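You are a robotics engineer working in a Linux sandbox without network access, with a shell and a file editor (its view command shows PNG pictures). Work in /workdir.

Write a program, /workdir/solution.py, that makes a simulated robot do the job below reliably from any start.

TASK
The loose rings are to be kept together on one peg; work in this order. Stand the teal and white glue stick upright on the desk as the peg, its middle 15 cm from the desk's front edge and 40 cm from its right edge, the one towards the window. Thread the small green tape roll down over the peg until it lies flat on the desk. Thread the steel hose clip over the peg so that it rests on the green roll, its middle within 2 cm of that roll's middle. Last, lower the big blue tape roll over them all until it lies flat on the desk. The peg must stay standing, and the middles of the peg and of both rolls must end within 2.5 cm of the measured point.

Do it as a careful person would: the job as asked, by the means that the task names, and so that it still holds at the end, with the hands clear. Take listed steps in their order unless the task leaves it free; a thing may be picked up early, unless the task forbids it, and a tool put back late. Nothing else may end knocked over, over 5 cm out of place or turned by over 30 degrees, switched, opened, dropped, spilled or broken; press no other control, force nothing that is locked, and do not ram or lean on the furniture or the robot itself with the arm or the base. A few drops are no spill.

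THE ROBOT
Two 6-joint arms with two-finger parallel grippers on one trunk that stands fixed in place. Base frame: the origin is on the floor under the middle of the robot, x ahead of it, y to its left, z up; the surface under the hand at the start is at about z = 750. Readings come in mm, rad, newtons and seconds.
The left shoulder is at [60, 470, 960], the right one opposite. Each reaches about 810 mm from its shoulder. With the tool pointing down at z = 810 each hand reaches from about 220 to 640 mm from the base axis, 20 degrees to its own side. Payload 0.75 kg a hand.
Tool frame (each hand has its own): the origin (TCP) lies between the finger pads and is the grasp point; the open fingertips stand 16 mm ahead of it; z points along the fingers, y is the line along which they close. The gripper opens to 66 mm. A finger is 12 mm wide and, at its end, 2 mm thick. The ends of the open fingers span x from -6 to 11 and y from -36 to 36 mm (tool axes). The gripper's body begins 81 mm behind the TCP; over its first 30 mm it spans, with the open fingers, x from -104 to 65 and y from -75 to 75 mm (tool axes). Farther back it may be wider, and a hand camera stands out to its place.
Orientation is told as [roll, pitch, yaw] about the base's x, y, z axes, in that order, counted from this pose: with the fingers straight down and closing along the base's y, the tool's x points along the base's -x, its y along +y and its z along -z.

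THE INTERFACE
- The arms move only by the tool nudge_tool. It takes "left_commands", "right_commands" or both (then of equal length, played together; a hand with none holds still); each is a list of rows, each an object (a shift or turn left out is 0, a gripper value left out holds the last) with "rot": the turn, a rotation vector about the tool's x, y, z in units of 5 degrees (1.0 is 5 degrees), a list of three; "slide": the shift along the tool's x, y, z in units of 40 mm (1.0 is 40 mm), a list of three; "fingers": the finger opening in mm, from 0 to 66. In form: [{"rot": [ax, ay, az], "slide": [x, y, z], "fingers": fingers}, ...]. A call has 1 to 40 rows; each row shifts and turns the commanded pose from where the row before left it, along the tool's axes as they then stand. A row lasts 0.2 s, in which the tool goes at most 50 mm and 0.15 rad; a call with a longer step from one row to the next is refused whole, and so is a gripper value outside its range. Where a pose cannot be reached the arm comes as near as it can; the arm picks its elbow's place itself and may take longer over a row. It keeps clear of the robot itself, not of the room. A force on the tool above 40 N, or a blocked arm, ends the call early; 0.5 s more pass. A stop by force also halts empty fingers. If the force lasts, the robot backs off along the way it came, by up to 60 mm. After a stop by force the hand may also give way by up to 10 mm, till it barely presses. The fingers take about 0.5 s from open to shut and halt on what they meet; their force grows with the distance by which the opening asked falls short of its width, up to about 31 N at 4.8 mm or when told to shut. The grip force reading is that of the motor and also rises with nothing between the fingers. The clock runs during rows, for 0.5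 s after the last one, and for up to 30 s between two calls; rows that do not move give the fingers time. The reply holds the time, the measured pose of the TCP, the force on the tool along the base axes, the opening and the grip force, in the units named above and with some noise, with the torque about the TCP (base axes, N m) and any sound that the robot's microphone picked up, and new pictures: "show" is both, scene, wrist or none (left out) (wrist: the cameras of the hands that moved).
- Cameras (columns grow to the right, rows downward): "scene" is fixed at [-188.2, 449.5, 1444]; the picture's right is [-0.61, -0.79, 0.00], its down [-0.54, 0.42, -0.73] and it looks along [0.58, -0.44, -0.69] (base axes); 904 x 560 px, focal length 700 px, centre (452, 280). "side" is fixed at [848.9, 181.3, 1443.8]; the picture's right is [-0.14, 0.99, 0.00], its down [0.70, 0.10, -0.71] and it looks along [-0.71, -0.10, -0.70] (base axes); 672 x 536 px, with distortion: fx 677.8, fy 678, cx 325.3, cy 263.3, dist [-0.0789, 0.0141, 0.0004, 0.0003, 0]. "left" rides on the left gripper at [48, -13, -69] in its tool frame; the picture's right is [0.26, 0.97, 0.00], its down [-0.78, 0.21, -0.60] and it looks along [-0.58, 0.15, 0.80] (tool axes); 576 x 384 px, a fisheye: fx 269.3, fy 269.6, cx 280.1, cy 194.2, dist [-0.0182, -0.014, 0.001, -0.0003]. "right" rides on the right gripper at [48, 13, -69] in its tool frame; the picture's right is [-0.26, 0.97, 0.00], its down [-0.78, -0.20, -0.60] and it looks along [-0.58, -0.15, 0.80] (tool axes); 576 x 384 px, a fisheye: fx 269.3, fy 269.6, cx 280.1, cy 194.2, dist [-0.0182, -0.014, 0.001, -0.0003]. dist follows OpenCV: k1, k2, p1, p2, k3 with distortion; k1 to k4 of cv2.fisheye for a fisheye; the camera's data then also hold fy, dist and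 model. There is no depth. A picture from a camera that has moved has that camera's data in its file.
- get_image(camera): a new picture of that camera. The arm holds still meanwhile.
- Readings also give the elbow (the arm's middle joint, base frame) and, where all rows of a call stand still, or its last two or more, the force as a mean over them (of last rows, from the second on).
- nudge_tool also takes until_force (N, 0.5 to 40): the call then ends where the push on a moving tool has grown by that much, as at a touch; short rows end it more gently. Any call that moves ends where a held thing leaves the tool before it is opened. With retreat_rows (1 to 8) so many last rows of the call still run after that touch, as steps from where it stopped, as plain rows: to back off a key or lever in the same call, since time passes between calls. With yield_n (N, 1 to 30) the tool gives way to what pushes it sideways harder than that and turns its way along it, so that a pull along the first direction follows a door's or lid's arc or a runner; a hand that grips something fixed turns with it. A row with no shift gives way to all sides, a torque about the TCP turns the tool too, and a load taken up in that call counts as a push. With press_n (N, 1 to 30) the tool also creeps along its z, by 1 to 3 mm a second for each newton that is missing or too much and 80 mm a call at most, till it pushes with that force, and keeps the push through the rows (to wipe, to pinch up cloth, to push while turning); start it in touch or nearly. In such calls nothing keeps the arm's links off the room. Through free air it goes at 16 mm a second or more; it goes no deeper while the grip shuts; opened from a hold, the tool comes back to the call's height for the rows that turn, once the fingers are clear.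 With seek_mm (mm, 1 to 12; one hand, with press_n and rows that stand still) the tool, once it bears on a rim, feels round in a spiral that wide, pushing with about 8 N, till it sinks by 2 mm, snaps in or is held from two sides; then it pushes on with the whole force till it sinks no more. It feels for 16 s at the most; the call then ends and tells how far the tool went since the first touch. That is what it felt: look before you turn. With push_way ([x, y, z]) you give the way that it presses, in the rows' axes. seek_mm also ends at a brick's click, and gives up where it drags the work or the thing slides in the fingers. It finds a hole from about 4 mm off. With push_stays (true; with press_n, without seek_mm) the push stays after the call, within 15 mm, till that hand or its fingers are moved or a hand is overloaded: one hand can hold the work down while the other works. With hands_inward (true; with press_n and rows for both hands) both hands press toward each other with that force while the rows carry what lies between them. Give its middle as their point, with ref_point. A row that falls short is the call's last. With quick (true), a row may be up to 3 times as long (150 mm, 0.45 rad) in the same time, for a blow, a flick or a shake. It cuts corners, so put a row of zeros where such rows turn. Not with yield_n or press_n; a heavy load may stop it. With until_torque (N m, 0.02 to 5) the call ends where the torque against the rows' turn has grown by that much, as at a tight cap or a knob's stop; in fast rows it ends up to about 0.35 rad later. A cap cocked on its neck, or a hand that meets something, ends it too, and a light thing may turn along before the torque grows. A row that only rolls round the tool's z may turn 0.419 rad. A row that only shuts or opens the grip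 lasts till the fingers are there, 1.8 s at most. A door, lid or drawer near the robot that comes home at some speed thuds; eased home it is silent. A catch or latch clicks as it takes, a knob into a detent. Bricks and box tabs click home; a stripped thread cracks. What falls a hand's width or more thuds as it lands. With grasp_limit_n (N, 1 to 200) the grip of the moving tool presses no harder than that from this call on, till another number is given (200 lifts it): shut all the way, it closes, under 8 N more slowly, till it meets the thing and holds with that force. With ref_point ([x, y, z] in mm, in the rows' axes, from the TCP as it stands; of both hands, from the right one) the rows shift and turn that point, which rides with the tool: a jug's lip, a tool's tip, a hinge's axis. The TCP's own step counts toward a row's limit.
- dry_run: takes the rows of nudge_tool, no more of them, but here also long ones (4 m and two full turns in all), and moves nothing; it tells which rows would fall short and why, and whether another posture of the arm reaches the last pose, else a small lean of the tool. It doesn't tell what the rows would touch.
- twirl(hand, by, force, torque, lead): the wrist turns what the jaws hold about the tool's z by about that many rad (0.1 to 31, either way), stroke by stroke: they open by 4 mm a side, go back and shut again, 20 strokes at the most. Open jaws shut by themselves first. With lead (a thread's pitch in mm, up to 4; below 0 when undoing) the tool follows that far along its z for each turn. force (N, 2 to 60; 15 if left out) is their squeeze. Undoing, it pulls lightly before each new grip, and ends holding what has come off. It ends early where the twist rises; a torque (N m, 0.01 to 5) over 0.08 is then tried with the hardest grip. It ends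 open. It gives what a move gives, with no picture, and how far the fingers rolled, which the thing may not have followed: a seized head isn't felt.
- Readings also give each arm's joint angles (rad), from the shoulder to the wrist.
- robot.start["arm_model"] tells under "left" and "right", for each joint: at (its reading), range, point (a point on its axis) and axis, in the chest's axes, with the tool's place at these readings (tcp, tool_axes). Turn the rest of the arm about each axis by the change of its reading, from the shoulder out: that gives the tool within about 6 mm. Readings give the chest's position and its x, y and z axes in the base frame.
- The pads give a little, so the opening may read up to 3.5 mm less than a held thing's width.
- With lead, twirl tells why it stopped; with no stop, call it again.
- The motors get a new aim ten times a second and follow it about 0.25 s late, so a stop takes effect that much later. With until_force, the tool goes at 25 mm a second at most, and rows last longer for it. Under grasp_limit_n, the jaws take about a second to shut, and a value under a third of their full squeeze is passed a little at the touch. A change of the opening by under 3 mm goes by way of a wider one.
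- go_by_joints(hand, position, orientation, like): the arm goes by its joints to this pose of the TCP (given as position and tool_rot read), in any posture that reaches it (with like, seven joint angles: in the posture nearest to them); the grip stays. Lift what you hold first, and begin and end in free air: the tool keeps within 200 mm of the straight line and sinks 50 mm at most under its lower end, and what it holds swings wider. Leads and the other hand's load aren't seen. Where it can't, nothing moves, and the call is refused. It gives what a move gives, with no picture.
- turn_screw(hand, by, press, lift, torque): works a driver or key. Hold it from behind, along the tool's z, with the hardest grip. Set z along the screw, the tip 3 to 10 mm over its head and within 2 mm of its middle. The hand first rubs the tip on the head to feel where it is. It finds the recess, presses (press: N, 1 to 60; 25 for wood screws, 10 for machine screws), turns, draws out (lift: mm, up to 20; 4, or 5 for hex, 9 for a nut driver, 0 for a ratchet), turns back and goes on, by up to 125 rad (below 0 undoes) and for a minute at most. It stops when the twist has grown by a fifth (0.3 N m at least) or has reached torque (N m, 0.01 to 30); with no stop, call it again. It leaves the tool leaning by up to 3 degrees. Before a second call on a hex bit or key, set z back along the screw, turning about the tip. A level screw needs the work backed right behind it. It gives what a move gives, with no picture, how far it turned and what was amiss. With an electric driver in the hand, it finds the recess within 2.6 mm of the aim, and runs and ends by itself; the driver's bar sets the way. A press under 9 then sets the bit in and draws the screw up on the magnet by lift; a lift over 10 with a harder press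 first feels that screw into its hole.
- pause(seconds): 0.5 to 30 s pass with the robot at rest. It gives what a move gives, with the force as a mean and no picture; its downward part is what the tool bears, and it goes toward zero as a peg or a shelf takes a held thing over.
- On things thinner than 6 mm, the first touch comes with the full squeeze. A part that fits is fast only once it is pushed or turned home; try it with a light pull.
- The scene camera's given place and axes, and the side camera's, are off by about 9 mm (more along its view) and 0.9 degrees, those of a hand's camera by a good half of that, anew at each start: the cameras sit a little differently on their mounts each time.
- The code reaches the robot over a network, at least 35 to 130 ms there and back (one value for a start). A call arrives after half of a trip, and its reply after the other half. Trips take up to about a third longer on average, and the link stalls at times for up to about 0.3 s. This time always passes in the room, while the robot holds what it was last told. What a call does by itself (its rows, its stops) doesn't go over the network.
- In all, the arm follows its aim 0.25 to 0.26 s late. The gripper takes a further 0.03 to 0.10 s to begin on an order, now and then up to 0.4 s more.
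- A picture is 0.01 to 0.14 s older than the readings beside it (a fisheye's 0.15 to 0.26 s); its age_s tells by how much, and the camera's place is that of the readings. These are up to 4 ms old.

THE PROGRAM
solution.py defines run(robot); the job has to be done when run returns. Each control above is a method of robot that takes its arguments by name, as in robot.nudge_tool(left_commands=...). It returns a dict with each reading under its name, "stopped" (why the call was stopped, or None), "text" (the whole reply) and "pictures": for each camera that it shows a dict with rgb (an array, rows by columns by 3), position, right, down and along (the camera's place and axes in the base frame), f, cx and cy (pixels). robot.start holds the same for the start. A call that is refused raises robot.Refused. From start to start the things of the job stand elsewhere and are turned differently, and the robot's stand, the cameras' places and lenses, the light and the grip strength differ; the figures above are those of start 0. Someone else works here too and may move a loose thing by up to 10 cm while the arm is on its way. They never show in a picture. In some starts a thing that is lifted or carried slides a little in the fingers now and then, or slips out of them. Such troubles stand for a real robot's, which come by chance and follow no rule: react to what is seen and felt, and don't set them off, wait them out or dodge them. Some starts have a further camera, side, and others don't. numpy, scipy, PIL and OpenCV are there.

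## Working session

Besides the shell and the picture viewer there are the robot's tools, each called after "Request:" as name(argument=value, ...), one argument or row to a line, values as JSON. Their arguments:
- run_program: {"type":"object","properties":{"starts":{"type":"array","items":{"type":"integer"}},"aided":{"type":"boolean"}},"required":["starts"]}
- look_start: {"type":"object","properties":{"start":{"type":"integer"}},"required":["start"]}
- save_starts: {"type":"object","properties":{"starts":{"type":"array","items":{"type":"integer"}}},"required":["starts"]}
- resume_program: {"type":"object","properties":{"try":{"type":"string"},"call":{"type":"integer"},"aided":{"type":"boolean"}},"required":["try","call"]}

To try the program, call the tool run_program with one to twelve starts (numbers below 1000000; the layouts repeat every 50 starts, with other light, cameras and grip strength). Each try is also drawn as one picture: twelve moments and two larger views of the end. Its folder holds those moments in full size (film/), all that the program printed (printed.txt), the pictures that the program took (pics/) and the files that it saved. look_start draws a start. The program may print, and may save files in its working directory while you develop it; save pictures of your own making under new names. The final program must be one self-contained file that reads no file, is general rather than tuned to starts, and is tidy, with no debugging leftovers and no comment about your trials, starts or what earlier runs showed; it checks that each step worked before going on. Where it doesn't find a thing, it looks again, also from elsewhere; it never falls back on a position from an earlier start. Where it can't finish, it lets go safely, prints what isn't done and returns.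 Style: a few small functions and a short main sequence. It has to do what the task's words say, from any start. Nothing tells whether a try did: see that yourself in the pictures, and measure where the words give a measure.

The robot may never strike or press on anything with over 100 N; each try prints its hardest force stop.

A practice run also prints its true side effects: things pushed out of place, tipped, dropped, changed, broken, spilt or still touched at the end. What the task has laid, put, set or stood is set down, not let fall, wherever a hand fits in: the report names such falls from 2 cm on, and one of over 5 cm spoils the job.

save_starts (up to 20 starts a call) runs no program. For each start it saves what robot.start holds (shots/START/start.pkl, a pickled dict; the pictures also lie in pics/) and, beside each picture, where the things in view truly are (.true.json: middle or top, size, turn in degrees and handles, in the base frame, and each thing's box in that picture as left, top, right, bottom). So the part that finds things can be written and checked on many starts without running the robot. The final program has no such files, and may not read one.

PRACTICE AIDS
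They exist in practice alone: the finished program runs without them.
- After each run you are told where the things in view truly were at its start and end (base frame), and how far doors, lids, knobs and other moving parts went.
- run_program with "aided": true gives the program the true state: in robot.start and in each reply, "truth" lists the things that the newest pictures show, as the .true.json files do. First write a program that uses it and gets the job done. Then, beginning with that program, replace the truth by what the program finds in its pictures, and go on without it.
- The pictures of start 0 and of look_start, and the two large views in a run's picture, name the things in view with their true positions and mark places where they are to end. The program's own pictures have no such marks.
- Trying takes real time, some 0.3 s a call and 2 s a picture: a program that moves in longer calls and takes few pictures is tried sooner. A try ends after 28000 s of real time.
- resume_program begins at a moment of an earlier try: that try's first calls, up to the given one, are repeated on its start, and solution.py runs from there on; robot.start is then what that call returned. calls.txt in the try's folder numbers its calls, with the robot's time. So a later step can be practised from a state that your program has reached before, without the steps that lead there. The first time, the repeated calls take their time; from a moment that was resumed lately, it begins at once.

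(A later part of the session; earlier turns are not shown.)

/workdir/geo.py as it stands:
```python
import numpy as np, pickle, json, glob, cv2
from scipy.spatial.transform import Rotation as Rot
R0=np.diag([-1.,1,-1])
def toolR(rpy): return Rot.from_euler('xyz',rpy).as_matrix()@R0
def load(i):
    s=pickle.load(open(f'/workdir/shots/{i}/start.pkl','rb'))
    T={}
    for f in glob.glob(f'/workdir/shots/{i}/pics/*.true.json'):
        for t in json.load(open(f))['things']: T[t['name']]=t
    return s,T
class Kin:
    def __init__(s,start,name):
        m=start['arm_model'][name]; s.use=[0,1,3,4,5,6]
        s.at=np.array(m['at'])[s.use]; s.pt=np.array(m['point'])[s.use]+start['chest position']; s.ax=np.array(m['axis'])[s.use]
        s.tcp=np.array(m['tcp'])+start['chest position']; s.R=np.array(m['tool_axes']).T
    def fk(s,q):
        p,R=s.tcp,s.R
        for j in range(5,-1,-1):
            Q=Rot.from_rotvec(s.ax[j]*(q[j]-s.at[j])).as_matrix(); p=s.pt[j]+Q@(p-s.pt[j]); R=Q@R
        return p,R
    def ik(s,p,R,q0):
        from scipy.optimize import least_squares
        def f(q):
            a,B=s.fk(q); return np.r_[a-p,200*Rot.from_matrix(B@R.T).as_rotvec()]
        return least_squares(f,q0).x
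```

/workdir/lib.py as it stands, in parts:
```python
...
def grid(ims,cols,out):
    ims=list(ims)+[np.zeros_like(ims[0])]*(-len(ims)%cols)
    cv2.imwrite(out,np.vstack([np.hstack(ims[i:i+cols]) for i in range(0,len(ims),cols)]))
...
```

Request:
run_program(
  starts=[212,213,214,215,216,217,218,219,220,221],
  aided=false,
)

```text
start 212: the program ran to its end; ended at 463 s after 288 calls; force stops 0; side effects: none; picture: runs/046_start212/film.png
truly, at the start (base frame, mm): glue stick middle [465.0, 26.0, 798.0], turned 105.0 degrees; teal desk front strip top [385.0, 400.0, 750.0], turned -90.0 degrees; insulating tape middle [334.0, 81.0, 759.0], turned 59.0 degrees; hose clip middle [331.0, -163.0, 756.0], turned 67.0 degrees; masking tape middle [369.0, 359.0, 762.0], turned -40.0 degrees; mode dial middle [546.0, 181.0, 802.0], turned to 0.0 degrees (shut 0.0, open 60.0); speed dial middle [546.0, 246.0, 802.0], turned to 90.0 degrees (shut 0.0, open 180.0); blue-spot cap middle [561.0, 83.0, 821.0], turned -90.0 degrees; rear belt selector middle [546.0, 312.0, 802.0], turned to 0.0 degrees (shut -45.0, open 45.0); emergency stop button middle [608.0, 179.0, 819.0], slid to 0.0 (shut 0.0, open 6.0); blue-topped cylinder middle [561.0, 83.0, 789.0], turned -90.0 degrees; green-spot cap middle [561.0, 11.0, 821.0], turned -40.0 degrees; reset button middle [609.0, 230.0, 794.0], slid to -0.0 (shut 0.0, open 3.0); jog button middle [609.0, 265.0, 794.0], slid to -0.0 (shut 0.0, open 3.0); yellow-spot cap middle [629.0, 83.0, 821.0], turned 10.0 degrees; front belt selector middle [546.0, 378.0, 802.0], turned to 0.0 degrees (shut -45.0, open 45.0)
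truly, at the end (base frame, mm): glue stick middle [402.0, -68.0, 798.0], turned 95.0 degrees; teal desk front strip top [385.0, 400.0, 750.0], turned -90.0 degrees; insulating tape middle [405.0, -70.0, 759.0], turned 25.0 degrees; hose clip middle [408.0, -69.0, 775.0], turned 101.0 degrees; masking tape middle [403.0, -65.0, 762.0], turned 179.0 degrees; front belt selector middle [546.0, 378.0, 802.0], turned to 0.0 degrees (shut -45.0, open 45.0); rear belt selector middle [546.0, 312.0, 802.0], turned to 0.0 degrees (shut -45.0, open 45.0); speed dial middle [546.0, 246.0, 802.0], turned to 90.0 degrees (shut 0.0, open 180.0); power switch middle [609.0, 390.0, 796.0], turned to 11.0 degrees (shut -11.0, open 11.0); mode dial middle [546.0, 181.0, 802.0], turned to 0.0 degrees (shut 0.0, open 60.0); speed table note middle [569.0, 479.0, 751.0]; jog button middle [609.0, 265.0, 794.0], slid to -0.0 (shut 0.0, open 3.0); reject bin middle [595.0, -235.0, 775.0], turned -90.0 degrees; reset button middle [609.0, 230.0, 794.0], slid to -0.0 (shut 0.0, open 3.0); emergency stop button middle [608.0, 179.0, 819.0], slid to 0.0 (shut 0.0, open 6.0); blue-spot cap middle [561.0, 83.0, 821.0], turned -90.0 degrees
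truly, parts that move: mode dial turns from 0 (shut) to 60 (open) degrees: 0 at the start, 0 to 0 on the way, 0 at the end; speed dial turns from 0 (shut) to 180 (open) degrees: 90 at the start, 90 to 90 on the way, 90 at the end; rear belt selector turns from -45 (shut) to 45 (open) degrees: 0 at the start, 0 to 0 on the way, 0 at the end; emergency stop button slides from 0 (shut) to 6 (open) mm: 0 at the start, 0 to 0 on the way, 0 at the end; reset button slides from 0 (shut) to 3 (open) mm: -0 at the start, -0 to -0 on the way, -0 at the end; jog button slides from 0 (shut) to 3 (open) mm: -0 at the start, -0 to -0 on the way, -0 at the end; front belt selector turns from -45 (shut) to 45 (open) degrees: 0 at the start, 0 to 0 on the way, 0 at the end; power switch turns from -11 (shut) to 11 (open) degrees: 11 at the start, 11 to 11 on the way, 11 at the end
Trying again: the hose clip slipped out of the fingers.
Trying again: the hose clip lies otherwise than planned.
Trying again: the hose clip slipped out of the fingers.
The peg stands with all three rings on it.

start 213: the program ran to its end; ended at 408 s after 268 calls; force stops 0; side effects: none; picture: runs/046_start213/film.png
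truly, at the start (base frame, mm): glue stick middle [486.0, 139.0, 798.0], turned -11.0 degrees; teal desk front strip top [385.0, 400.0, 750.0], turned -90.0 degrees; insulating tape middle [442.0, 42.0, 759.0], turned 3.0 degrees; hose clip middle [340.0, -151.0, 756.0], turned -95.0 degrees; masking tape middle [309.0, 163.0, 762.0], turned -110.0 degrees; green-spot cap middle [561.0, 11.0, 821.0], turned -40.0 degrees; green-topped cylinder middle [561.0, 11.0, 789.0], turned -40.0 degrees; blue-spot cap middle [561.0, 83.0, 821.0], turned -90.0 degrees; pass bin middle [595.0, -105.0, 775.0], turned -90.0 degrees; orange-spot cap middle [629.0, 11.0, 821.0], turned 60.0 degrees; blue-topped cylinder middle [561.0, 83.0, 789.0], turned -90.0 degrees; reject bin middle [595.0, -235.0, 775.0], turned -90.0 degrees; orange-topped cylinder middle [629.0, 11.0, 789.0], turned 60.0 degrees; grey test piece tray middle [595.0, 47.0, 759.0], turned -90.0 degrees; yellow-spot cap middle [629.0, 83.0, 821.0], turned 10.0 degrees; mode dial middle [546.0, 181.0, 802.0], turned to 0.0 degrees (shut 0.0, open 60.0)
truly, at the end (base frame, mm): glue stick middle [403.0, -68.0, 798.0], turned -80.0 degrees; teal desk front strip top [385.0, 400.0, 750.0], turned -90.0 degrees; insulating tape middle [402.0, -64.0, 759.0], turned -68.0 degrees; hose clip middle [397.0, -68.0, 775.0], turned -75.0 degrees; masking tape middle [405.0, -65.0, 762.0], turned -91.0 degrees; front belt selector middle [546.0, 378.0, 802.0], turned to 0.0 degrees (shut -45.0, open 45.0); rear belt selector middle [546.0, 312.0, 802.0], turned to 0.0 degrees (shut -45.0, open 45.0); speed dial middle [546.0, 246.0, 802.0], turned to 90.0 degrees (shut 0.0, open 180.0); power switch middle [609.0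, 390.0, 796.0], turned to 11.0 degrees (shut -11.0, open 11.0); mode dial middle [546.0, 181.0, 802.0], turned to 0.0 degrees (shut 0.0, open 60.0); speed table note middle [569.0, 479.0, 751.0]; jog button middle [609.0, 265.0, 794.0], slid to -0.0 (shut 0.0, open 3.0); reject bin middle [595.0, -235.0, 775.0], turned -90.0 degrees; reset button middle [609.0, 230.0, 794.0], slid to -0.0 (shut 0.0, open 3.0); emergency stop button middle [608.0, 179.0, 819.0], slid to 0.0 (shut 0.0, open 6.0); blue-spot cap middle [561.0, 83.0, 821.0], turned -90.0 degrees
truly, parts that move: mode dial turns from 0 (shut) to 60 (open) degrees: 0 at the start, 0 to 0 on the way, 0 at the end; front drive wheel turns from 0 (shut) to 360 (open) degrees: 0 at the start, 0 to 0 on the way, 0 at the end; speed dial turns from 0 (shut) to 180 (open) degrees: 90 at the start, 90 to 90 on the way, 90 at the end; rear belt selector turns from -45 (shut) to 45 (open) degrees: 0 at the start, 0 to 0 on the way, 0 at the end; emergency stop button slides from 0 (shut) to 6 (open) mm: 0 at the start, 0 to 0 on the way, 0 at the end; front belt selector turns from -45 (shut) to 45 (open) degrees: 0 at the start, 0 to 0 on the way, 0 at the end; reset button slides from 0 (shut) to 3 (open) mm: -0 at the start, -0 to -0 on the way, -0 at the end; jog button slides from 0 (shut) to 3 (open) mm: -0 at the start, -0 to -0 on the way, -0 at the end
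Trying again: the green tape roll lies otherwise than planned.
Trying again: the hose clip lies otherwise than planned.
The peg stands with all three rings on it.

start 214: the program ran to its end; ended at 350 s after 223 calls; force stops 0; side effects: none; picture: runs/046_start214/film.png
truly, at the start (base frame, mm): glue stick middle [474.0, 3.0, 798.0], turned -65.0 degrees; teal desk front strip top [385.0, 350.0, 750.0], turned -90.0 degrees; insulating tape middle [352.0, -44.0, 759.0], turned -176.0 degrees; hose clip middle [461.0, -246.0, 756.0], turned -14.0 degrees; masking tape middle [417.0, 258.0, 762.0], turned -137.0 degrees; mode dial middle [546.0, 131.0, 802.0], turned to 0.0 degrees (shut 0.0, open 60.0); blue-spot cap middle [561.0, 33.0, 821.0], turned -90.0 degrees; speed dial middle [546.0, 196.0, 802.0], turned to 90.0 degrees (shut 0.0, open 180.0); blue-topped cylinder middle [561.0, 33.0, 789.0], turned -90.0 degrees; green-spot cap middle [561.0, -39.0, 821.0], turned -40.0 degrees; emergency stop button middle [608.0, 129.0, 819.0], slid to 0.0 (shut 0.0, open 6.0); rear belt selector middle [546.0, 262.0, 802.0], turned to 0.0 degrees (shut -45.0, open 45.0); green-topped cylinder middle [561.0, -39.0, 789.0], turned -40.0 degrees; yellow-spot cap middle [629.0, 33.0, 821.0], turned 10.0 degrees; reset button middle [609.0, 180.0, 794.0], slid to -0.0 (shut 0.0, open 3.0); jog button middle [609.0, 215.0, 794.0], slid to -0.0 (shut 0.0, open 3.0)
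truly, at the end (base frame, mm): glue stick middle [403.0, -119.0, 798.0], turned -15.0 degrees; teal desk front strip top [385.0, 350.0, 750.0], turned -90.0 degrees; insulating tape middle [405.0, -122.0, 759.0], turned -177.0 degrees; hose clip middle [401.0, -124.0, 775.0], turned -24.0 degrees; masking tape middle [405.0, -118.0, 762.0], turned 123.0 degrees; front belt selector middle [546.0, 328.0, 802.0], turned to 0.0 degrees (shut -45.0, open 45.0); rear belt selector middle [546.0, 262.0, 802.0], turned to 0.0 degrees (shut -45.0, open 45.0); speed dial middle [546.0, 196.0, 802.0], turned to 90.0 degrees (shut 0.0, open 180.0); speed table note middle [569.0, 429.0, 751.0]; power switch middle [609.0, 340.0, 796.0], turned to 11.0 degrees (shut -11.0, open 11.0); reject bin middle [595.0, -285.0, 775.0], turned -90.0 degrees; mode dial middle [546.0, 131.0, 802.0], turned to 0.0 degrees (shut 0.0, open 60.0); jog button middle [609.0, 215.0, 794.0], slid to -0.0 (shut 0.0, open 3.0); reset button middle [609.0, 180.0, 794.0], slid to -0.0 (shut 0.0, open 3.0); front drive wheel middle [641.0, 534.0, 801.0], turned to 0.0 degrees (shut 0.0, open 360.0); sensor lead middle [634.0, 522.0, 759.0]
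truly, parts that move: mode dial turns from 0 (shut) to 60 (open) degrees: 0 at the start, 0 to 0 on the way, 0 at the end; speed dial turns from 0 (shut) to 180 (open) degrees: 90 at the start, 90 to 90 on the way, 90 at the end; emergency stop button slides from 0 (shut) to 6 (open) mm: 0 at the start, 0 to 0 on the way, 0 at the end; rear belt selector turns from -45 (shut) to 45 (open) degrees: 0 at the start, 0 to 0 on the way, 0 at the end; reset button slides from 0 (shut) to 3 (open) mm: -0 at the start, -0 to -0 on the way, -0 at the end; jog button slides from 0 (shut) to 3 (open) mm: -0 at the start, -0 to -0 on the way, -0 at the end; front belt selector turns from -45 (shut) to 45 (open) degrees: 0 at the start, 0 to 0 on the way, 0 at the end; power switch turns from -11 (shut) to 11 (open) degrees: 11 at the start, 11 to 11 on the way, 11 at the end
The peg stands with all three rings on it.

start 215: the program ran to its end; ended at 381 s after 262 calls; force stops 0; side effects: none; picture: runs/046_start215/film.png
truly, at the start (base frame, mm): glue stick middle [485.0, -33.0, 798.0], turned 62.0 degrees; teal desk front strip top [385.0, 400.0, 750.0], turned -90.0 degrees; insulating tape middle [353.0, 89.0, 759.0], turned 98.0 degrees; hose clip middle [347.0, -232.0, 756.0], turned -83.0 degrees; masking tape middle [444.0, 321.0, 762.0], turned 172.0 degrees; reject bin middle [595.0, -235.0, 775.0], turned -90.0 degrees; mode dial middle [546.0, 181.0, 802.0], turned to 0.0 degrees (shut 0.0, open 60.0); speed dial middle [546.0, 246.0, 802.0], turned to 90.0 degrees (shut 0.0, open 180.0); blue-spot cap middle [561.0, 83.0, 821.0], turned -90.0 degrees; pass bin middle [595.0, -105.0, 775.0], turned -90.0 degrees; rear belt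 selector middle [546.0, 312.0, 802.0], turned to 0.0 degrees (shut -45.0, open 45.0); emergency stop button middle [608.0, 179.0, 819.0], slid to 0.0 (shut 0.0, open 6.0); blue-topped cylinder middle [561.0, 83.0, 789.0], turned -90.0 degrees; green-spot cap middle [561.0, 11.0, 821.0], turned -40.0 degrees; reset button middle [609.0, 230.0, 794.0], slid to -0.0 (shut 0.0, open 3.0); green-topped cylinder middle [561.0, 11.0, 789.0], turned -40.0 degrees
truly, at the end (base frame, mm): glue stick middle [403.0, -65.0, 798.0], turned 91.0 degrees; teal desk front strip top [385.0, 400.0, 750.0], turned -90.0 degrees; insulating tape middle [403.0, -64.0, 759.0], turned 39.0 degrees; hose clip middle [399.0, -65.0, 775.0], turned -73.0 degrees; masking tape middle [406.0, -65.0, 762.0], turned -135.0 degrees; front belt selector middle [546.0, 378.0, 802.0], turned to 0.0 degrees (shut -45.0, open 45.0); rear belt selector middle [546.0, 312.0, 802.0], turned to 0.0 degrees (shut -45.0, open 45.0); speed dial middle [546.0, 246.0, 802.0], turned to 90.0 degrees (shut 0.0, open 180.0); power switch middle [609.0, 390.0, 796.0], turned to 11.0 degrees (shut -11.0, open 11.0); speed table note middle [569.0, 479.0, 751.0]; mode dial middle [546.0, 181.0, 802.0], turned to 0.0 degrees (shut 0.0, open 60.0); jog button middle [609.0, 265.0, 794.0], slid to -0.0 (shut 0.0, open 3.0); reject bin middle [595.0, -235.0, 775.0], turned -90.0 degrees; reset button middle [609.0, 230.0, 794.0], slid to -0.0 (shut 0.0, open 3.0); emergency stop button middle [608.0, 179.0, 819.0], slid to 0.0 (shut 0.0, open 6.0); blue-spot cap middle [561.0, 83.0, 821.0], turned -90.0 degrees
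truly, parts that move: mode dial turns from 0 (shut) to 60 (open) degrees: 0 at the start, 0 to 0 on the way, 0 at the end; speed dial turns from 0 (shut) to 180 (open) degrees: 90 at the start, 90 to 90 on the way, 90 at the end; rear belt selector turns from -45 (shut) to 45 (open) degrees: 0 at the start, 0 to 0 on the way, 0 at the end; emergency stop button slides from 0 (shut) to 6 (open) mm: 0 at the start, 0 to 0 on the way, 0 at the end; reset button slides from 0 (shut) to 3 (open) mm: -0 at the start, -0 to -0 on the way, -0 at the end; jog button slides from 0 (shut) to 3 (open) mm: -0 at the start, -0 to -0 on the way, -0 at the end; front belt selector turns from -45 (shut) to 45 (open) degrees: 0 at the start, 0 to 0 on the way, 0 at the end; power switch turns from -11 (shut) to 11 (open) degrees: 11 at the start, 11 to 11 on the way, 11 at the end
Trying again: the blue tape roll is not where it was.
The peg stands with all three rings on it.

start 216: the program ran to its end; ended at 336 s after 234 calls; force stops 0; side effects: none; picture: runs/046_start216/film.png
truly, at the start (base frame, mm): glue stick middle [520.0, 119.0, 798.0], turned 104.0 degrees; teal desk front strip top [435.0, 350.0, 750.0], turned -90.0 degrees; insulating tape middle [394.0, -39.0, 759.0], turned 101.0 degrees; hose clip middle [427.0, -285.0, 756.0], turned -53.0 degrees; masking tape middle [384.0, 105.0, 762.0], turned -60.0 degrees; reject bin middle [645.0, -285.0, 775.0], turned -90.0 degrees; blue-spot cap middle [611.0, 33.0, 821.0], turned -90.0 degrees; mode dial middle [596.0, 131.0, 802.0], turned to 0.0 degrees (shut 0.0, open 60.0); green-spot cap middle [611.0, -39.0, 821.0], turned -40.0 degrees; pass bin middle [645.0, -155.0, 775.0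], turned -90.0 degrees; blue-topped cylinder middle [611.0, 33.0, 789.0], turned -90.0 degrees; speed dial middle [596.0, 196.0, 802.0], turned to 90.0 degrees (shut 0.0, open 180.0); green-topped cylinder middle [611.0, -39.0, 789.0], turned -40.0 degrees; emergency stop button middle [658.0, 129.0, 819.0], slid to 0.0 (shut 0.0, open 6.0); yellow-spot cap middle [679.0, 33.0, 821.0], turned 10.0 degrees; reset button middle [659.0, 180.0, 794.0], slid to -0.0 (shut 0.0, open 3.0)
truly, at the end (base frame, mm): glue stick middle [451.0, -117.0, 798.0], turned 44.0 degrees; teal desk front strip top [435.0, 350.0, 750.0], turned -90.0 degrees; insulating tape middle [452.0, -117.0, 759.0], turned 121.0 degrees; hose clip middle [448.0, -121.0, 775.0], turned -41.0 degrees; masking tape middle [452.0, -113.0, 762.0], turned -136.0 degrees; speed dial middle [596.0, 196.0, 802.0], turned to 90.0 degrees (shut 0.0, open 180.0); speed table note middle [619.0, 429.0, 751.0]; reject bin middle [645.0, -285.0, 775.0], turned -90.0 degrees; mode dial middle [596.0, 131.0, 802.0], turned to 0.0 degrees (shut 0.0, open 60.0); jog button middle [659.0, 215.0, 794.0], slid to -0.0 (shut 0.0, open 3.0)
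truly, parts that move: mode dial turns from 0 (shut) to 60 (open) degrees: 0 at the start, 0 to 0 on the way, 0 at the end; speed dial turns from 0 (shut) to 180 (open) degrees: 90 at the start, 90 to 90 on the way, 90 at the end; emergency stop button slides from 0 (shut) to 6 (open) mm: 0 at the start, 0 to 0 on the way, 0 at the end; reset button slides from 0 (shut) to 3 (open) mm: -0 at the start, -0 to -0 on the way, -0 at the end; jog button slides from 0 (shut) to 3 (open) mm: -0 at the start, -0 to -0 on the way, -0 at the end; rear belt selector turns from -45 (shut) to 45 (open) degrees: 0 at the start, 0 to 0 on the way, 0 at the end; front belt selector turns from -45 (shut) to 45 (open) degrees: 0 at the start, 0 to 0 on the way, 0 at the end; power switch turns from -11 (shut) to 11 (open) degrees: 11 at the start, 11 to 11 on the way, 11 at the end
The peg stands with all three rings on it.

start 217: the program ran to its end; ended at 364 s after 234 calls; force stops 0; side effects: none; picture: runs/046_start217/film.png
truly, at the start (base frame, mm): glue stick middle [442.0, 29.0, 798.0], turned -55.0 degrees; teal desk front strip top [385.0, 400.0, 750.0], turned -90.0 degrees; insulating tape middle [278.0, 19.0, 759.0], turned -163.0 degrees; hose clip middle [348.0, -237.0, 756.0], turned -89.0 degrees; masking tape middle [364.0, 191.0, 762.0], turned 165.0 degrees; reject bin middle [595.0, -235.0, 775.0], turned -90.0 degrees; blue-spot cap middle [561.0, 83.0, 821.0], turned -90.0 degrees; pass bin middle [595.0, -105.0, 775.0], turned -90.0 degrees; mode dial middle [546.0, 181.0, 802.0], turned to 0.0 degrees (shut 0.0, open 60.0); green-spot cap middle [561.0, 11.0, 821.0], turned -40.0 degrees; blue-topped cylinder middle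 [561.0, 83.0, 789.0], turned -90.0 degrees; speed dial middle [546.0, 246.0, 802.0], turned to 90.0 degrees (shut 0.0, open 180.0); green-topped cylinder middle [561.0, 11.0, 789.0], turned -40.0 degrees; emergency stop button middle [608.0, 179.0, 819.0], slid to 0.0 (shut 0.0, open 6.0); orange-spot cap middle [629.0, 11.0, 821.0], turned 60.0 degrees; yellow-spot cap middle [629.0, 83.0, 821.0], turned 10.0 degrees
truly, at the end (base frame, mm): glue stick middle [404.0, -68.0, 798.0], turned -74.0 degrees; teal desk front strip top [385.0, 400.0, 750.0], turned -90.0 degrees; insulating tape middle [405.0, -71.0, 759.0], turned 107.0 degrees; hose clip middle [400.0, -72.0, 775.0], turned -69.0 degrees; masking tape middle [406.0, -67.0, 762.0], turned 62.0 degrees; front belt selector middle [546.0, 378.0, 802.0], turned to 0.0 degrees (shut -45.0, open 45.0); rear belt selector middle [546.0, 312.0, 802.0], turned to 0.0 degrees (shut -45.0, open 45.0); speed dial middle [546.0, 246.0, 802.0], turned to 90.0 degrees (shut 0.0, open 180.0); power switch middle [609.0, 390.0, 796.0], turned to 11.0 degrees (shut -11.0, open 11.0); speed table note middle [569.0, 479.0, 751.0]; mode dial middle [546.0, 181.0, 802.0], turned to 0.0 degrees (shut 0.0, open 60.0); jog button middle [609.0, 265.0, 794.0], slid to -0.0 (shut 0.0, open 3.0); reject bin middle [595.0, -235.0, 775.0], turned -90.0 degrees; reset button middle [609.0, 230.0, 794.0], slid to -0.0 (shut 0.0, open 3.0); emergency stop button middle [608.0, 179.0, 819.0], slid to 0.0 (shut 0.0, open 6.0); blue-spot cap middle [561.0, 83.0, 821.0], turned -90.0 degrees
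truly, parts that move: mode dial turns from 0 (shut) to 60 (open) degrees: 0 at the start, 0 to 0 on the way, 0 at the end; speed dial turns from 0 (shut) to 180 (open) degrees: 90 at the start, 90 to 90 on the way, 90 at the end; emergency stop button slides from 0 (shut) to 6 (open) mm: 0 at the start, 0 to 0 on the way, 0 at the end; rear belt selector turns from -45 (shut) to 45 (open) degrees: 0 at the start, 0 to 0 on the way, 0 at the end; front belt selector turns from -45 (shut) to 45 (open) degrees: 0 at the start, 0 to 0 on the way, 0 at the end; reset button slides from 0 (shut) to 3 (open) mm: -0 at the start, -0 to -0 on the way, -0 at the end; jog button slides from 0 (shut) to 3 (open) mm: -0 at the start, -0 to -0 on the way, -0 at the end; power switch turns from -11 (shut) to 11 (open) degrees: 11 at the start, 11 to 11 on the way, 11 at the end
The peg stands with all three rings on it.

start 218: the program ran to its end; ended at 359 s after 229 calls; force stops 0; side effects: none; picture: runs/046_start218/film.png
truly, at the start (base frame, mm): glue stick middle [489.0, 20.0, 798.0], turned -151.0 degrees; teal desk front strip top [385.0, 400.0, 750.0], turned -90.0 degrees; insulating tape middle [331.0, 96.0, 759.0], turned 9.0 degrees; hose clip middle [374.0, -261.0, 756.0], turned -133.0 degrees; masking tape middle [347.0, 219.0, 762.0], turned -66.0 degrees; reject bin middle [595.0, -235.0, 775.0], turned -90.0 degrees; pass bin middle [595.0, -105.0, 775.0], turned -90.0 degrees; green-spot cap middle [561.0, 11.0, 821.0], turned -40.0 degrees; mode dial middle [546.0, 181.0, 802.0], turned to 0.0 degrees (shut 0.0, open 60.0); blue-spot cap middle [561.0, 83.0, 821.0], turned -90.0 degrees; speed dial middle [546.0, 246.0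, 802.0], turned to 90.0 degrees (shut 0.0, open 180.0); green-topped cylinder middle [561.0, 11.0, 789.0], turned -40.0 degrees; blue-topped cylinder middle [561.0, 83.0, 789.0], turned -90.0 degrees; emergency stop button middle [608.0, 179.0, 819.0], slid to 0.0 (shut 0.0, open 6.0); orange-spot cap middle [629.0, 11.0, 821.0], turned 60.0 degrees; rear belt selector middle [546.0, 312.0, 802.0], turned to 0.0 degrees (shut -45.0, open 45.0)
truly, at the end (base frame, mm): glue stick middle [406.0, -69.0, 798.0], turned -161.0 degrees; teal desk front strip top [385.0, 400.0, 750.0], turned -90.0 degrees; insulating tape middle [408.0, -71.0, 759.0], turned -72.0 degrees; hose clip middle [402.0, -74.0, 775.0], turned -59.0 degrees; masking tape middle [408.0, -68.0, 762.0], turned -174.0 degrees; front belt selector middle [546.0, 378.0, 802.0], turned to 0.0 degrees (shut -45.0, open 45.0); rear belt selector middle [546.0, 312.0, 802.0], turned to 0.0 degrees (shut -45.0, open 45.0); speed dial middle [546.0, 246.0, 802.0], turned to 90.0 degrees (shut 0.0, open 180.0); power switch middle [609.0, 390.0, 796.0], turned to 11.0 degrees (shut -11.0, open 11.0); mode dial middle [546.0, 181.0, 802.0], turned to 0.0 degrees (shut 0.0, open 60.0); speed table note middle [569.0, 479.0, 751.0]; jog button middle [609.0, 265.0, 794.0], slid to -0.0 (shut 0.0, open 3.0); reset button middle [609.0, 230.0, 794.0], slid to -0.0 (shut 0.0, open 3.0); reject bin middle [595.0, -235.0, 775.0], turned -90.0 degrees; emergency stop button middle [608.0, 179.0, 819.0], slid to 0.0 (shut 0.0, open 6.0); blue-spot cap middle [561.0, 83.0, 821.0], turned -90.0 degrees
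truly, parts that move: mode dial turns from 0 (shut) to 60 (open) degrees: 0 at the start, 0 to 0 on the way, 0 at the end; speed dial turns from 0 (shut) to 180 (open) degrees: 90 at the start, 90 to 90 on the way, 90 at the end; emergency stop button slides from 0 (shut) to 6 (open) mm: 0 at the start, 0 to 0 on the way, 0 at the end; rear belt selector turns from -45 (shut) to 45 (open) degrees: 0 at the start, 0 to 0 on the way, 0 at the end; reset button slides from 0 (shut) to 3 (open) mm: -0 at the start, -0 to -0 on the way, -0 at the end; jog button slides from 0 (shut) to 3 (open) mm: -0 at the start, -0 to -0 on the way, -0 at the end; front belt selector turns from -45 (shut) to 45 (open) degrees: 0 at the start, 0 to 0 on the way, 0 at the end; power switch turns from -11 (shut) to 11 (open) degrees: 11 at the start, 11 to 11 on the way, 11 at the end
The peg stands with all three rings on it.

start 219: the program ran to its end; ended at 457 s after 288 calls; force stops 0; side effects: none; picture: runs/046_start219/film.png
truly, at the start (base frame, mm): glue stick middle [479.0, 112.0, 798.0], turned -106.0 degrees; teal desk front strip top [435.0, 450.0, 750.0], turned -90.0 degrees; insulating tape middle [378.0, -28.0, 759.0], turned 91.0 degrees; hose clip middle [445.0, -185.0, 756.0], turned -70.0 degrees; masking tape middle [461.0, 267.0, 762.0], turned 6.0 degrees; mode dial middle [596.0, 231.0, 802.0], turned to 0.0 degrees (shut 0.0, open 60.0); blue-spot cap middle [611.0, 133.0, 821.0], turned -90.0 degrees; speed dial middle [596.0, 296.0, 802.0], turned to 90.0 degrees (shut 0.0, open 180.0); green-spot cap middle [611.0, 61.0, 821.0], turned -40.0 degrees; blue-topped cylinder middle [611.0, 133.0, 789.0], turned -90.0 degrees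; emergency stop button middle [658.0, 229.0, 819.0], slid to 0.0 (shut 0.0, open 6.0); rear belt selector middle [596.0, 362.0, 802.0], turned to 0.0 degrees (shut -45.0, open 45.0); green-topped cylinder middle [611.0, 61.0, 789.0], turned -40.0 degrees; yellow-spot cap middle [679.0, 133.0, 821.0], turned 10.0 degrees; reset button middle [659.0, 280.0, 794.0], slid to -0.0 (shut 0.0, open 3.0); jog button middle [659.0, 315.0, 794.0], slid to -0.0 (shut 0.0, open 3.0)
truly, at the end (base frame, mm): glue stick middle [452.0, -16.0, 798.0], turned -126.0 degrees; teal desk front strip top [435.0, 450.0, 750.0], turned -90.0 degrees; insulating tape middle [457.0, -18.0, 759.0], turned 92.0 degrees; hose clip middle [455.0, -20.0, 775.0], turned -24.0 degrees; masking tape middle [457.0, -17.0, 762.0], turned 6.0 degrees; rear belt selector middle [596.0, 362.0, 802.0], turned to 0.0 degrees (shut -45.0, open 45.0); front belt selector middle [596.0, 428.0, 802.0], turned to 0.0 degrees (shut -45.0, open 45.0); speed dial middle [596.0, 296.0, 802.0], turned to 90.0 degrees (shut 0.0, open 180.0); mode dial middle [596.0, 231.0, 802.0], turned to 0.0 degrees (shut 0.0, open 60.0); power switch middle [659.0, 440.0, 796.0], turned to 11.0 degrees (shut -11.0, open 11.0); jog button middle [659.0, 315.0, 794.0], slid to -0.0 (shut 0.0, open 3.0); reset button middle [659.0, 280.0, 794.0], slid to -0.0 (shut 0.0, open 3.0); emergency stop button middle [658.0, 229.0, 819.0], slid to 0.0 (shut 0.0, open 6.0); speed table note middle [619.0, 529.0, 751.0]; blue-spot cap middle [611.0, 133.0, 821.0], turned -90.0 degrees; blue-topped cylinder middle [611.0, 133.0, 789.0], turned -90.0 degrees
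truly, parts that move: mode dial turns from 0 (shut) to 60 (open) degrees: 0 at the start, 0 to 0 on the way, 0 at the end; speed dial turns from 0 (shut) to 180 (open) degrees: 90 at the start, 90 to 90 on the way, 90 at the end; emergency stop button slides from 0 (shut) to 6 (open) mm: 0 at the start, 0 to 0 on the way, 0 at the end; rear belt selector turns from -45 (shut) to 45 (open) degrees: 0 at the start, 0 to 0 on the way, 0 at the end; reset button slides from 0 (shut) to 3 (open) mm: -0 at the start, -0 to -0 on the way, -0 at the end; jog button slides from 0 (shut) to 3 (open) mm: -0 at the start, -0 to -0 on the way, -0 at the end; front belt selector turns from -45 (shut) to 45 (open) degrees: 0 at the start, 0 to 0 on the way, 0 at the end; power switch turns from -11 (shut) to 11 (open) degrees: 11 at the start, 11 to 11 on the way, 11 at the end
Trying again: the hose clip lies otherwise than planned.
The peg stands with all three rings on it.

start 220: the program ran to its end; ended at 355 s after 230 calls; force stops 0; side effects: none; picture: runs/046_start220/film.png
truly, at the start (base frame, mm): glue stick middle [452.0, 59.0, 798.0], turned -84.0 degrees; teal desk front strip top [385.0, 400.0, 750.0], turned -90.0 degrees; insulating tape middle [288.0, 88.0, 759.0], turned 148.0 degrees; hose clip middle [343.0, -207.0, 756.0], turned 125.0 degrees; masking tape middle [389.0, 367.0, 762.0], turned -177.0 degrees; green-spot cap middle [561.0, 11.0, 821.0], turned -40.0 degrees; mode dial middle [546.0, 181.0, 802.0], turned to 0.0 degrees (shut 0.0, open 60.0); blue-spot cap middle [561.0, 83.0, 821.0], turned -90.0 degrees; green-topped cylinder middle [561.0, 11.0, 789.0], turned -40.0 degrees; speed dial middle [546.0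, 246.0, 802.0], turned to 90.0 degrees (shut 0.0, open 180.0); blue-topped cylinder middle [561.0, 83.0, 789.0], turned -90.0 degrees; pass bin middle [595.0, -105.0, 775.0], turned -90.0 degrees; orange-spot cap middle [629.0, 11.0, 821.0], turned 60.0 degrees; emergency stop button middle [608.0, 179.0, 819.0], slid to 0.0 (shut 0.0, open 6.0); rear belt selector middle [546.0, 312.0, 802.0], turned to 0.0 degrees (shut -45.0, open 45.0); yellow-spot cap middle [629.0, 83.0, 821.0], turned 10.0 degrees
truly, at the end (base frame, mm): glue stick middle [401.0, -69.0, 798.0], turned -34.0 degrees; teal desk front strip top [385.0, 400.0, 750.0], turned -90.0 degrees; insulating tape middle [404.0, -69.0, 759.0], turned 88.0 degrees; hose clip middle [404.0, -69.0, 775.0], turned 126.0 degrees; masking tape middle [403.0, -65.0, 762.0], turned 95.0 degrees; front belt selector middle [546.0, 378.0, 802.0], turned to 0.0 degrees (shut -45.0, open 45.0); rear belt selector middle [546.0, 312.0, 802.0], turned to 0.0 degrees (shut -45.0, open 45.0); speed dial middle [546.0, 246.0, 802.0], turned to 90.0 degrees (shut 0.0, open 180.0); power switch middle [609.0, 390.0, 796.0], turned to 11.0 degrees (shut -11.0, open 11.0); mode dial middle [546.0, 181.0, 802.0], turned to 0.0 degrees (shut 0.0, open 60.0); speed table note middle [569.0, 479.0, 751.0]; jog button middle [609.0, 265.0, 794.0], slid to -0.0 (shut 0.0, open 3.0); reject bin middle [595.0, -235.0, 775.0], turned -90.0 degrees; reset button middle [609.0, 230.0, 794.0], slid to -0.0 (shut 0.0, open 3.0); emergency stop button middle [608.0, 179.0, 819.0], slid to 0.0 (shut 0.0, open 6.0); blue-spot cap middle [561.0, 83.0, 821.0], turned -90.0 degrees
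truly, parts that move: mode dial turns from 0 (shut) to 60 (open) degrees: 0 at the start, 0 to 0 on the way, 0 at the end; speed dial turns from 0 (shut) to 180 (open) degrees: 90 at the start, 90 to 90 on the way, 90 at the end; emergency stop button slides from 0 (shut) to 6 (open) mm: 0 at the start, 0 to 0 on the way, 0 at the end; rear belt selector turns from -45 (shut) to 45 (open) degrees: 0 at the start, 0 to 0 on the way, 0 at the end; reset button slides from 0 (shut) to 3 (open) mm: -0 at the start, -0 to -0 on the way, -0 at the end; front belt selector turns from -45 (shut) to 45 (open) degrees: 0 at the start, 0 to 0 on the way, 0 at the end; jog button slides from 0 (shut) to 3 (open) mm: -0 at the start, -0 to -0 on the way, -0 at the end; power switch turns from -11 (shut) to 11 (open) degrees: 11 at the start, 11 to 11 on the way, 11 at the end
The peg stands with all three rings on it.

start 221: the program ran to its end; ended at 266 s after 173 calls; force stops 0; side effects: none; picture: runs/046_start221/film.png
truly, at the start (base frame, mm): glue stick middle [465.0, -42.0, 798.0], turned -152.0 degrees; teal desk front strip top [385.0, 350.0, 750.0], turned -90.0 degrees; insulating tape middle [334.0, -51.0, 759.0], turned 0.0 degrees; hose clip middle [326.0, -139.0, 756.0], turned 119.0 degrees; masking tape middle [323.0, 126.0, 762.0], turned -71.0 degrees; blue-spot cap middle [561.0, 33.0, 821.0], turned -90.0 degrees; mode dial middle [546.0, 131.0, 802.0], turned to 0.0 degrees (shut 0.0, open 60.0); blue-topped cylinder middle [561.0, 33.0, 789.0], turned -90.0 degrees; green-spot cap middle [561.0, -39.0, 821.0], turned -40.0 degrees; speed dial middle [546.0, 196.0, 802.0], turned to 90.0 degrees (shut 0.0, open 180.0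); emergency stop button middle [608.0, 129.0, 819.0], slid to 0.0 (shut 0.0, open 6.0); green-topped cylinder middle [561.0, -39.0, 789.0], turned -40.0 degrees; yellow-spot cap middle [629.0, 33.0, 821.0], turned 10.0 degrees; reset button middle [609.0, 180.0, 794.0], slid to -0.0 (shut 0.0, open 3.0); rear belt selector middle [546.0, 262.0, 802.0], turned to 0.0 degrees (shut -45.0, open 45.0); yellow-topped cylinder middle [629.0, 33.0, 789.0], turned 10.0 degrees
truly, at the end (base frame, mm): glue stick middle [402.0, -117.0, 798.0], turned -122.0 degrees; teal desk front strip top [385.0, 350.0, 750.0], turned -90.0 degrees; insulating tape middle [405.0, -113.0, 759.0], turned -60.0 degrees; hose clip middle [407.0, -115.0, 775.0], turned 124.0 degrees; masking tape middle [404.0, -116.0, 762.0], turned -142.0 degrees; front belt selector middle [546.0, 328.0, 802.0], turned to 0.0 degrees (shut -45.0, open 45.0); rear belt selector middle [546.0, 262.0, 802.0], turned to 0.0 degrees (shut -45.0, open 45.0); speed dial middle [546.0, 196.0, 802.0], turned to 90.0 degrees (shut 0.0, open 180.0); speed table note middle [569.0, 429.0, 751.0]; power switch middle [609.0, 340.0, 796.0], turned to 11.0 degrees (shut -11.0, open 11.0); reject bin middle [595.0, -285.0, 775.0], turned -90.0 degrees; mode dial middle [546.0, 131.0, 802.0], turned to 0.0 degrees (shut 0.0, open 60.0); jog button middle [609.0, 215.0, 794.0], slid to -0.0 (shut 0.0, open 3.0); reset button middle [609.0, 180.0, 794.0], slid to -0.0 (shut 0.0, open 3.0); front drive wheel middle [641.0, 534.0, 801.0], turned to 0.0 degrees (shut 0.0, open 360.0); pass bin middle [595.0, -155.0, 775.0], turned -90.0 degrees
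truly, parts that move: mode dial turns from 0 (shut) to 60 (open) degrees: 0 at the start, 0 to 0 on the way, 0 at the end; speed dial turns from 0 (shut) to 180 (open) degrees: 90 at the start, 90 to 90 on the way, 90 at the end; emergency stop button slides from 0 (shut) to 6 (open) mm: 0 at the start, 0 to 0 on the way, 0 at the end; reset button slides from 0 (shut) to 3 (open) mm: -0 at the start, -0 to -0 on the way, -0 at the end; rear belt selector turns from -45 (shut) to 45 (open) degrees: 0 at the start, 0 to 0 on the way, 0 at the end; front belt selector turns from -45 (shut) to 45 (open) degrees: 0 at the start, 0 to 0 on the way, 0 at the end; jog button slides from 0 (shut) to 3 (open) mm: -0 at the start, -0 to -0 on the way, -0 at the end; power switch turns from -11 (shut) to 11 (open) degrees: 11 at the start, 11 to 11 on the way, 11 at the end
The peg stands with all three rings on it.
```

```bash
cd /workdir; python3 - <<'E'
import glob,cv2,numpy as np
from lib import grid
ims=[]
for r in sorted(glob.glob('runs/046*')):
    f=sorted(glob.glob(r+'/pics/*_right.png'))[-1]; im=cv2.imread(f)[0:300,90:490]; cv2.putText(im,r[-3:],(5,25),0,.8,(0,255,255),2); ims.append(im)
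grid(ims,5,'tmp/a.png')
E
ls runs/046_start212/film
```

```text
00_0s.png
01_28s.png
02_56s.png
03_78s.png
04_99s.png
05_128s.png
06_159s.png
07_199s.png
08_250s.png
09_311s.png
10_394s.png
11_463s.png
```

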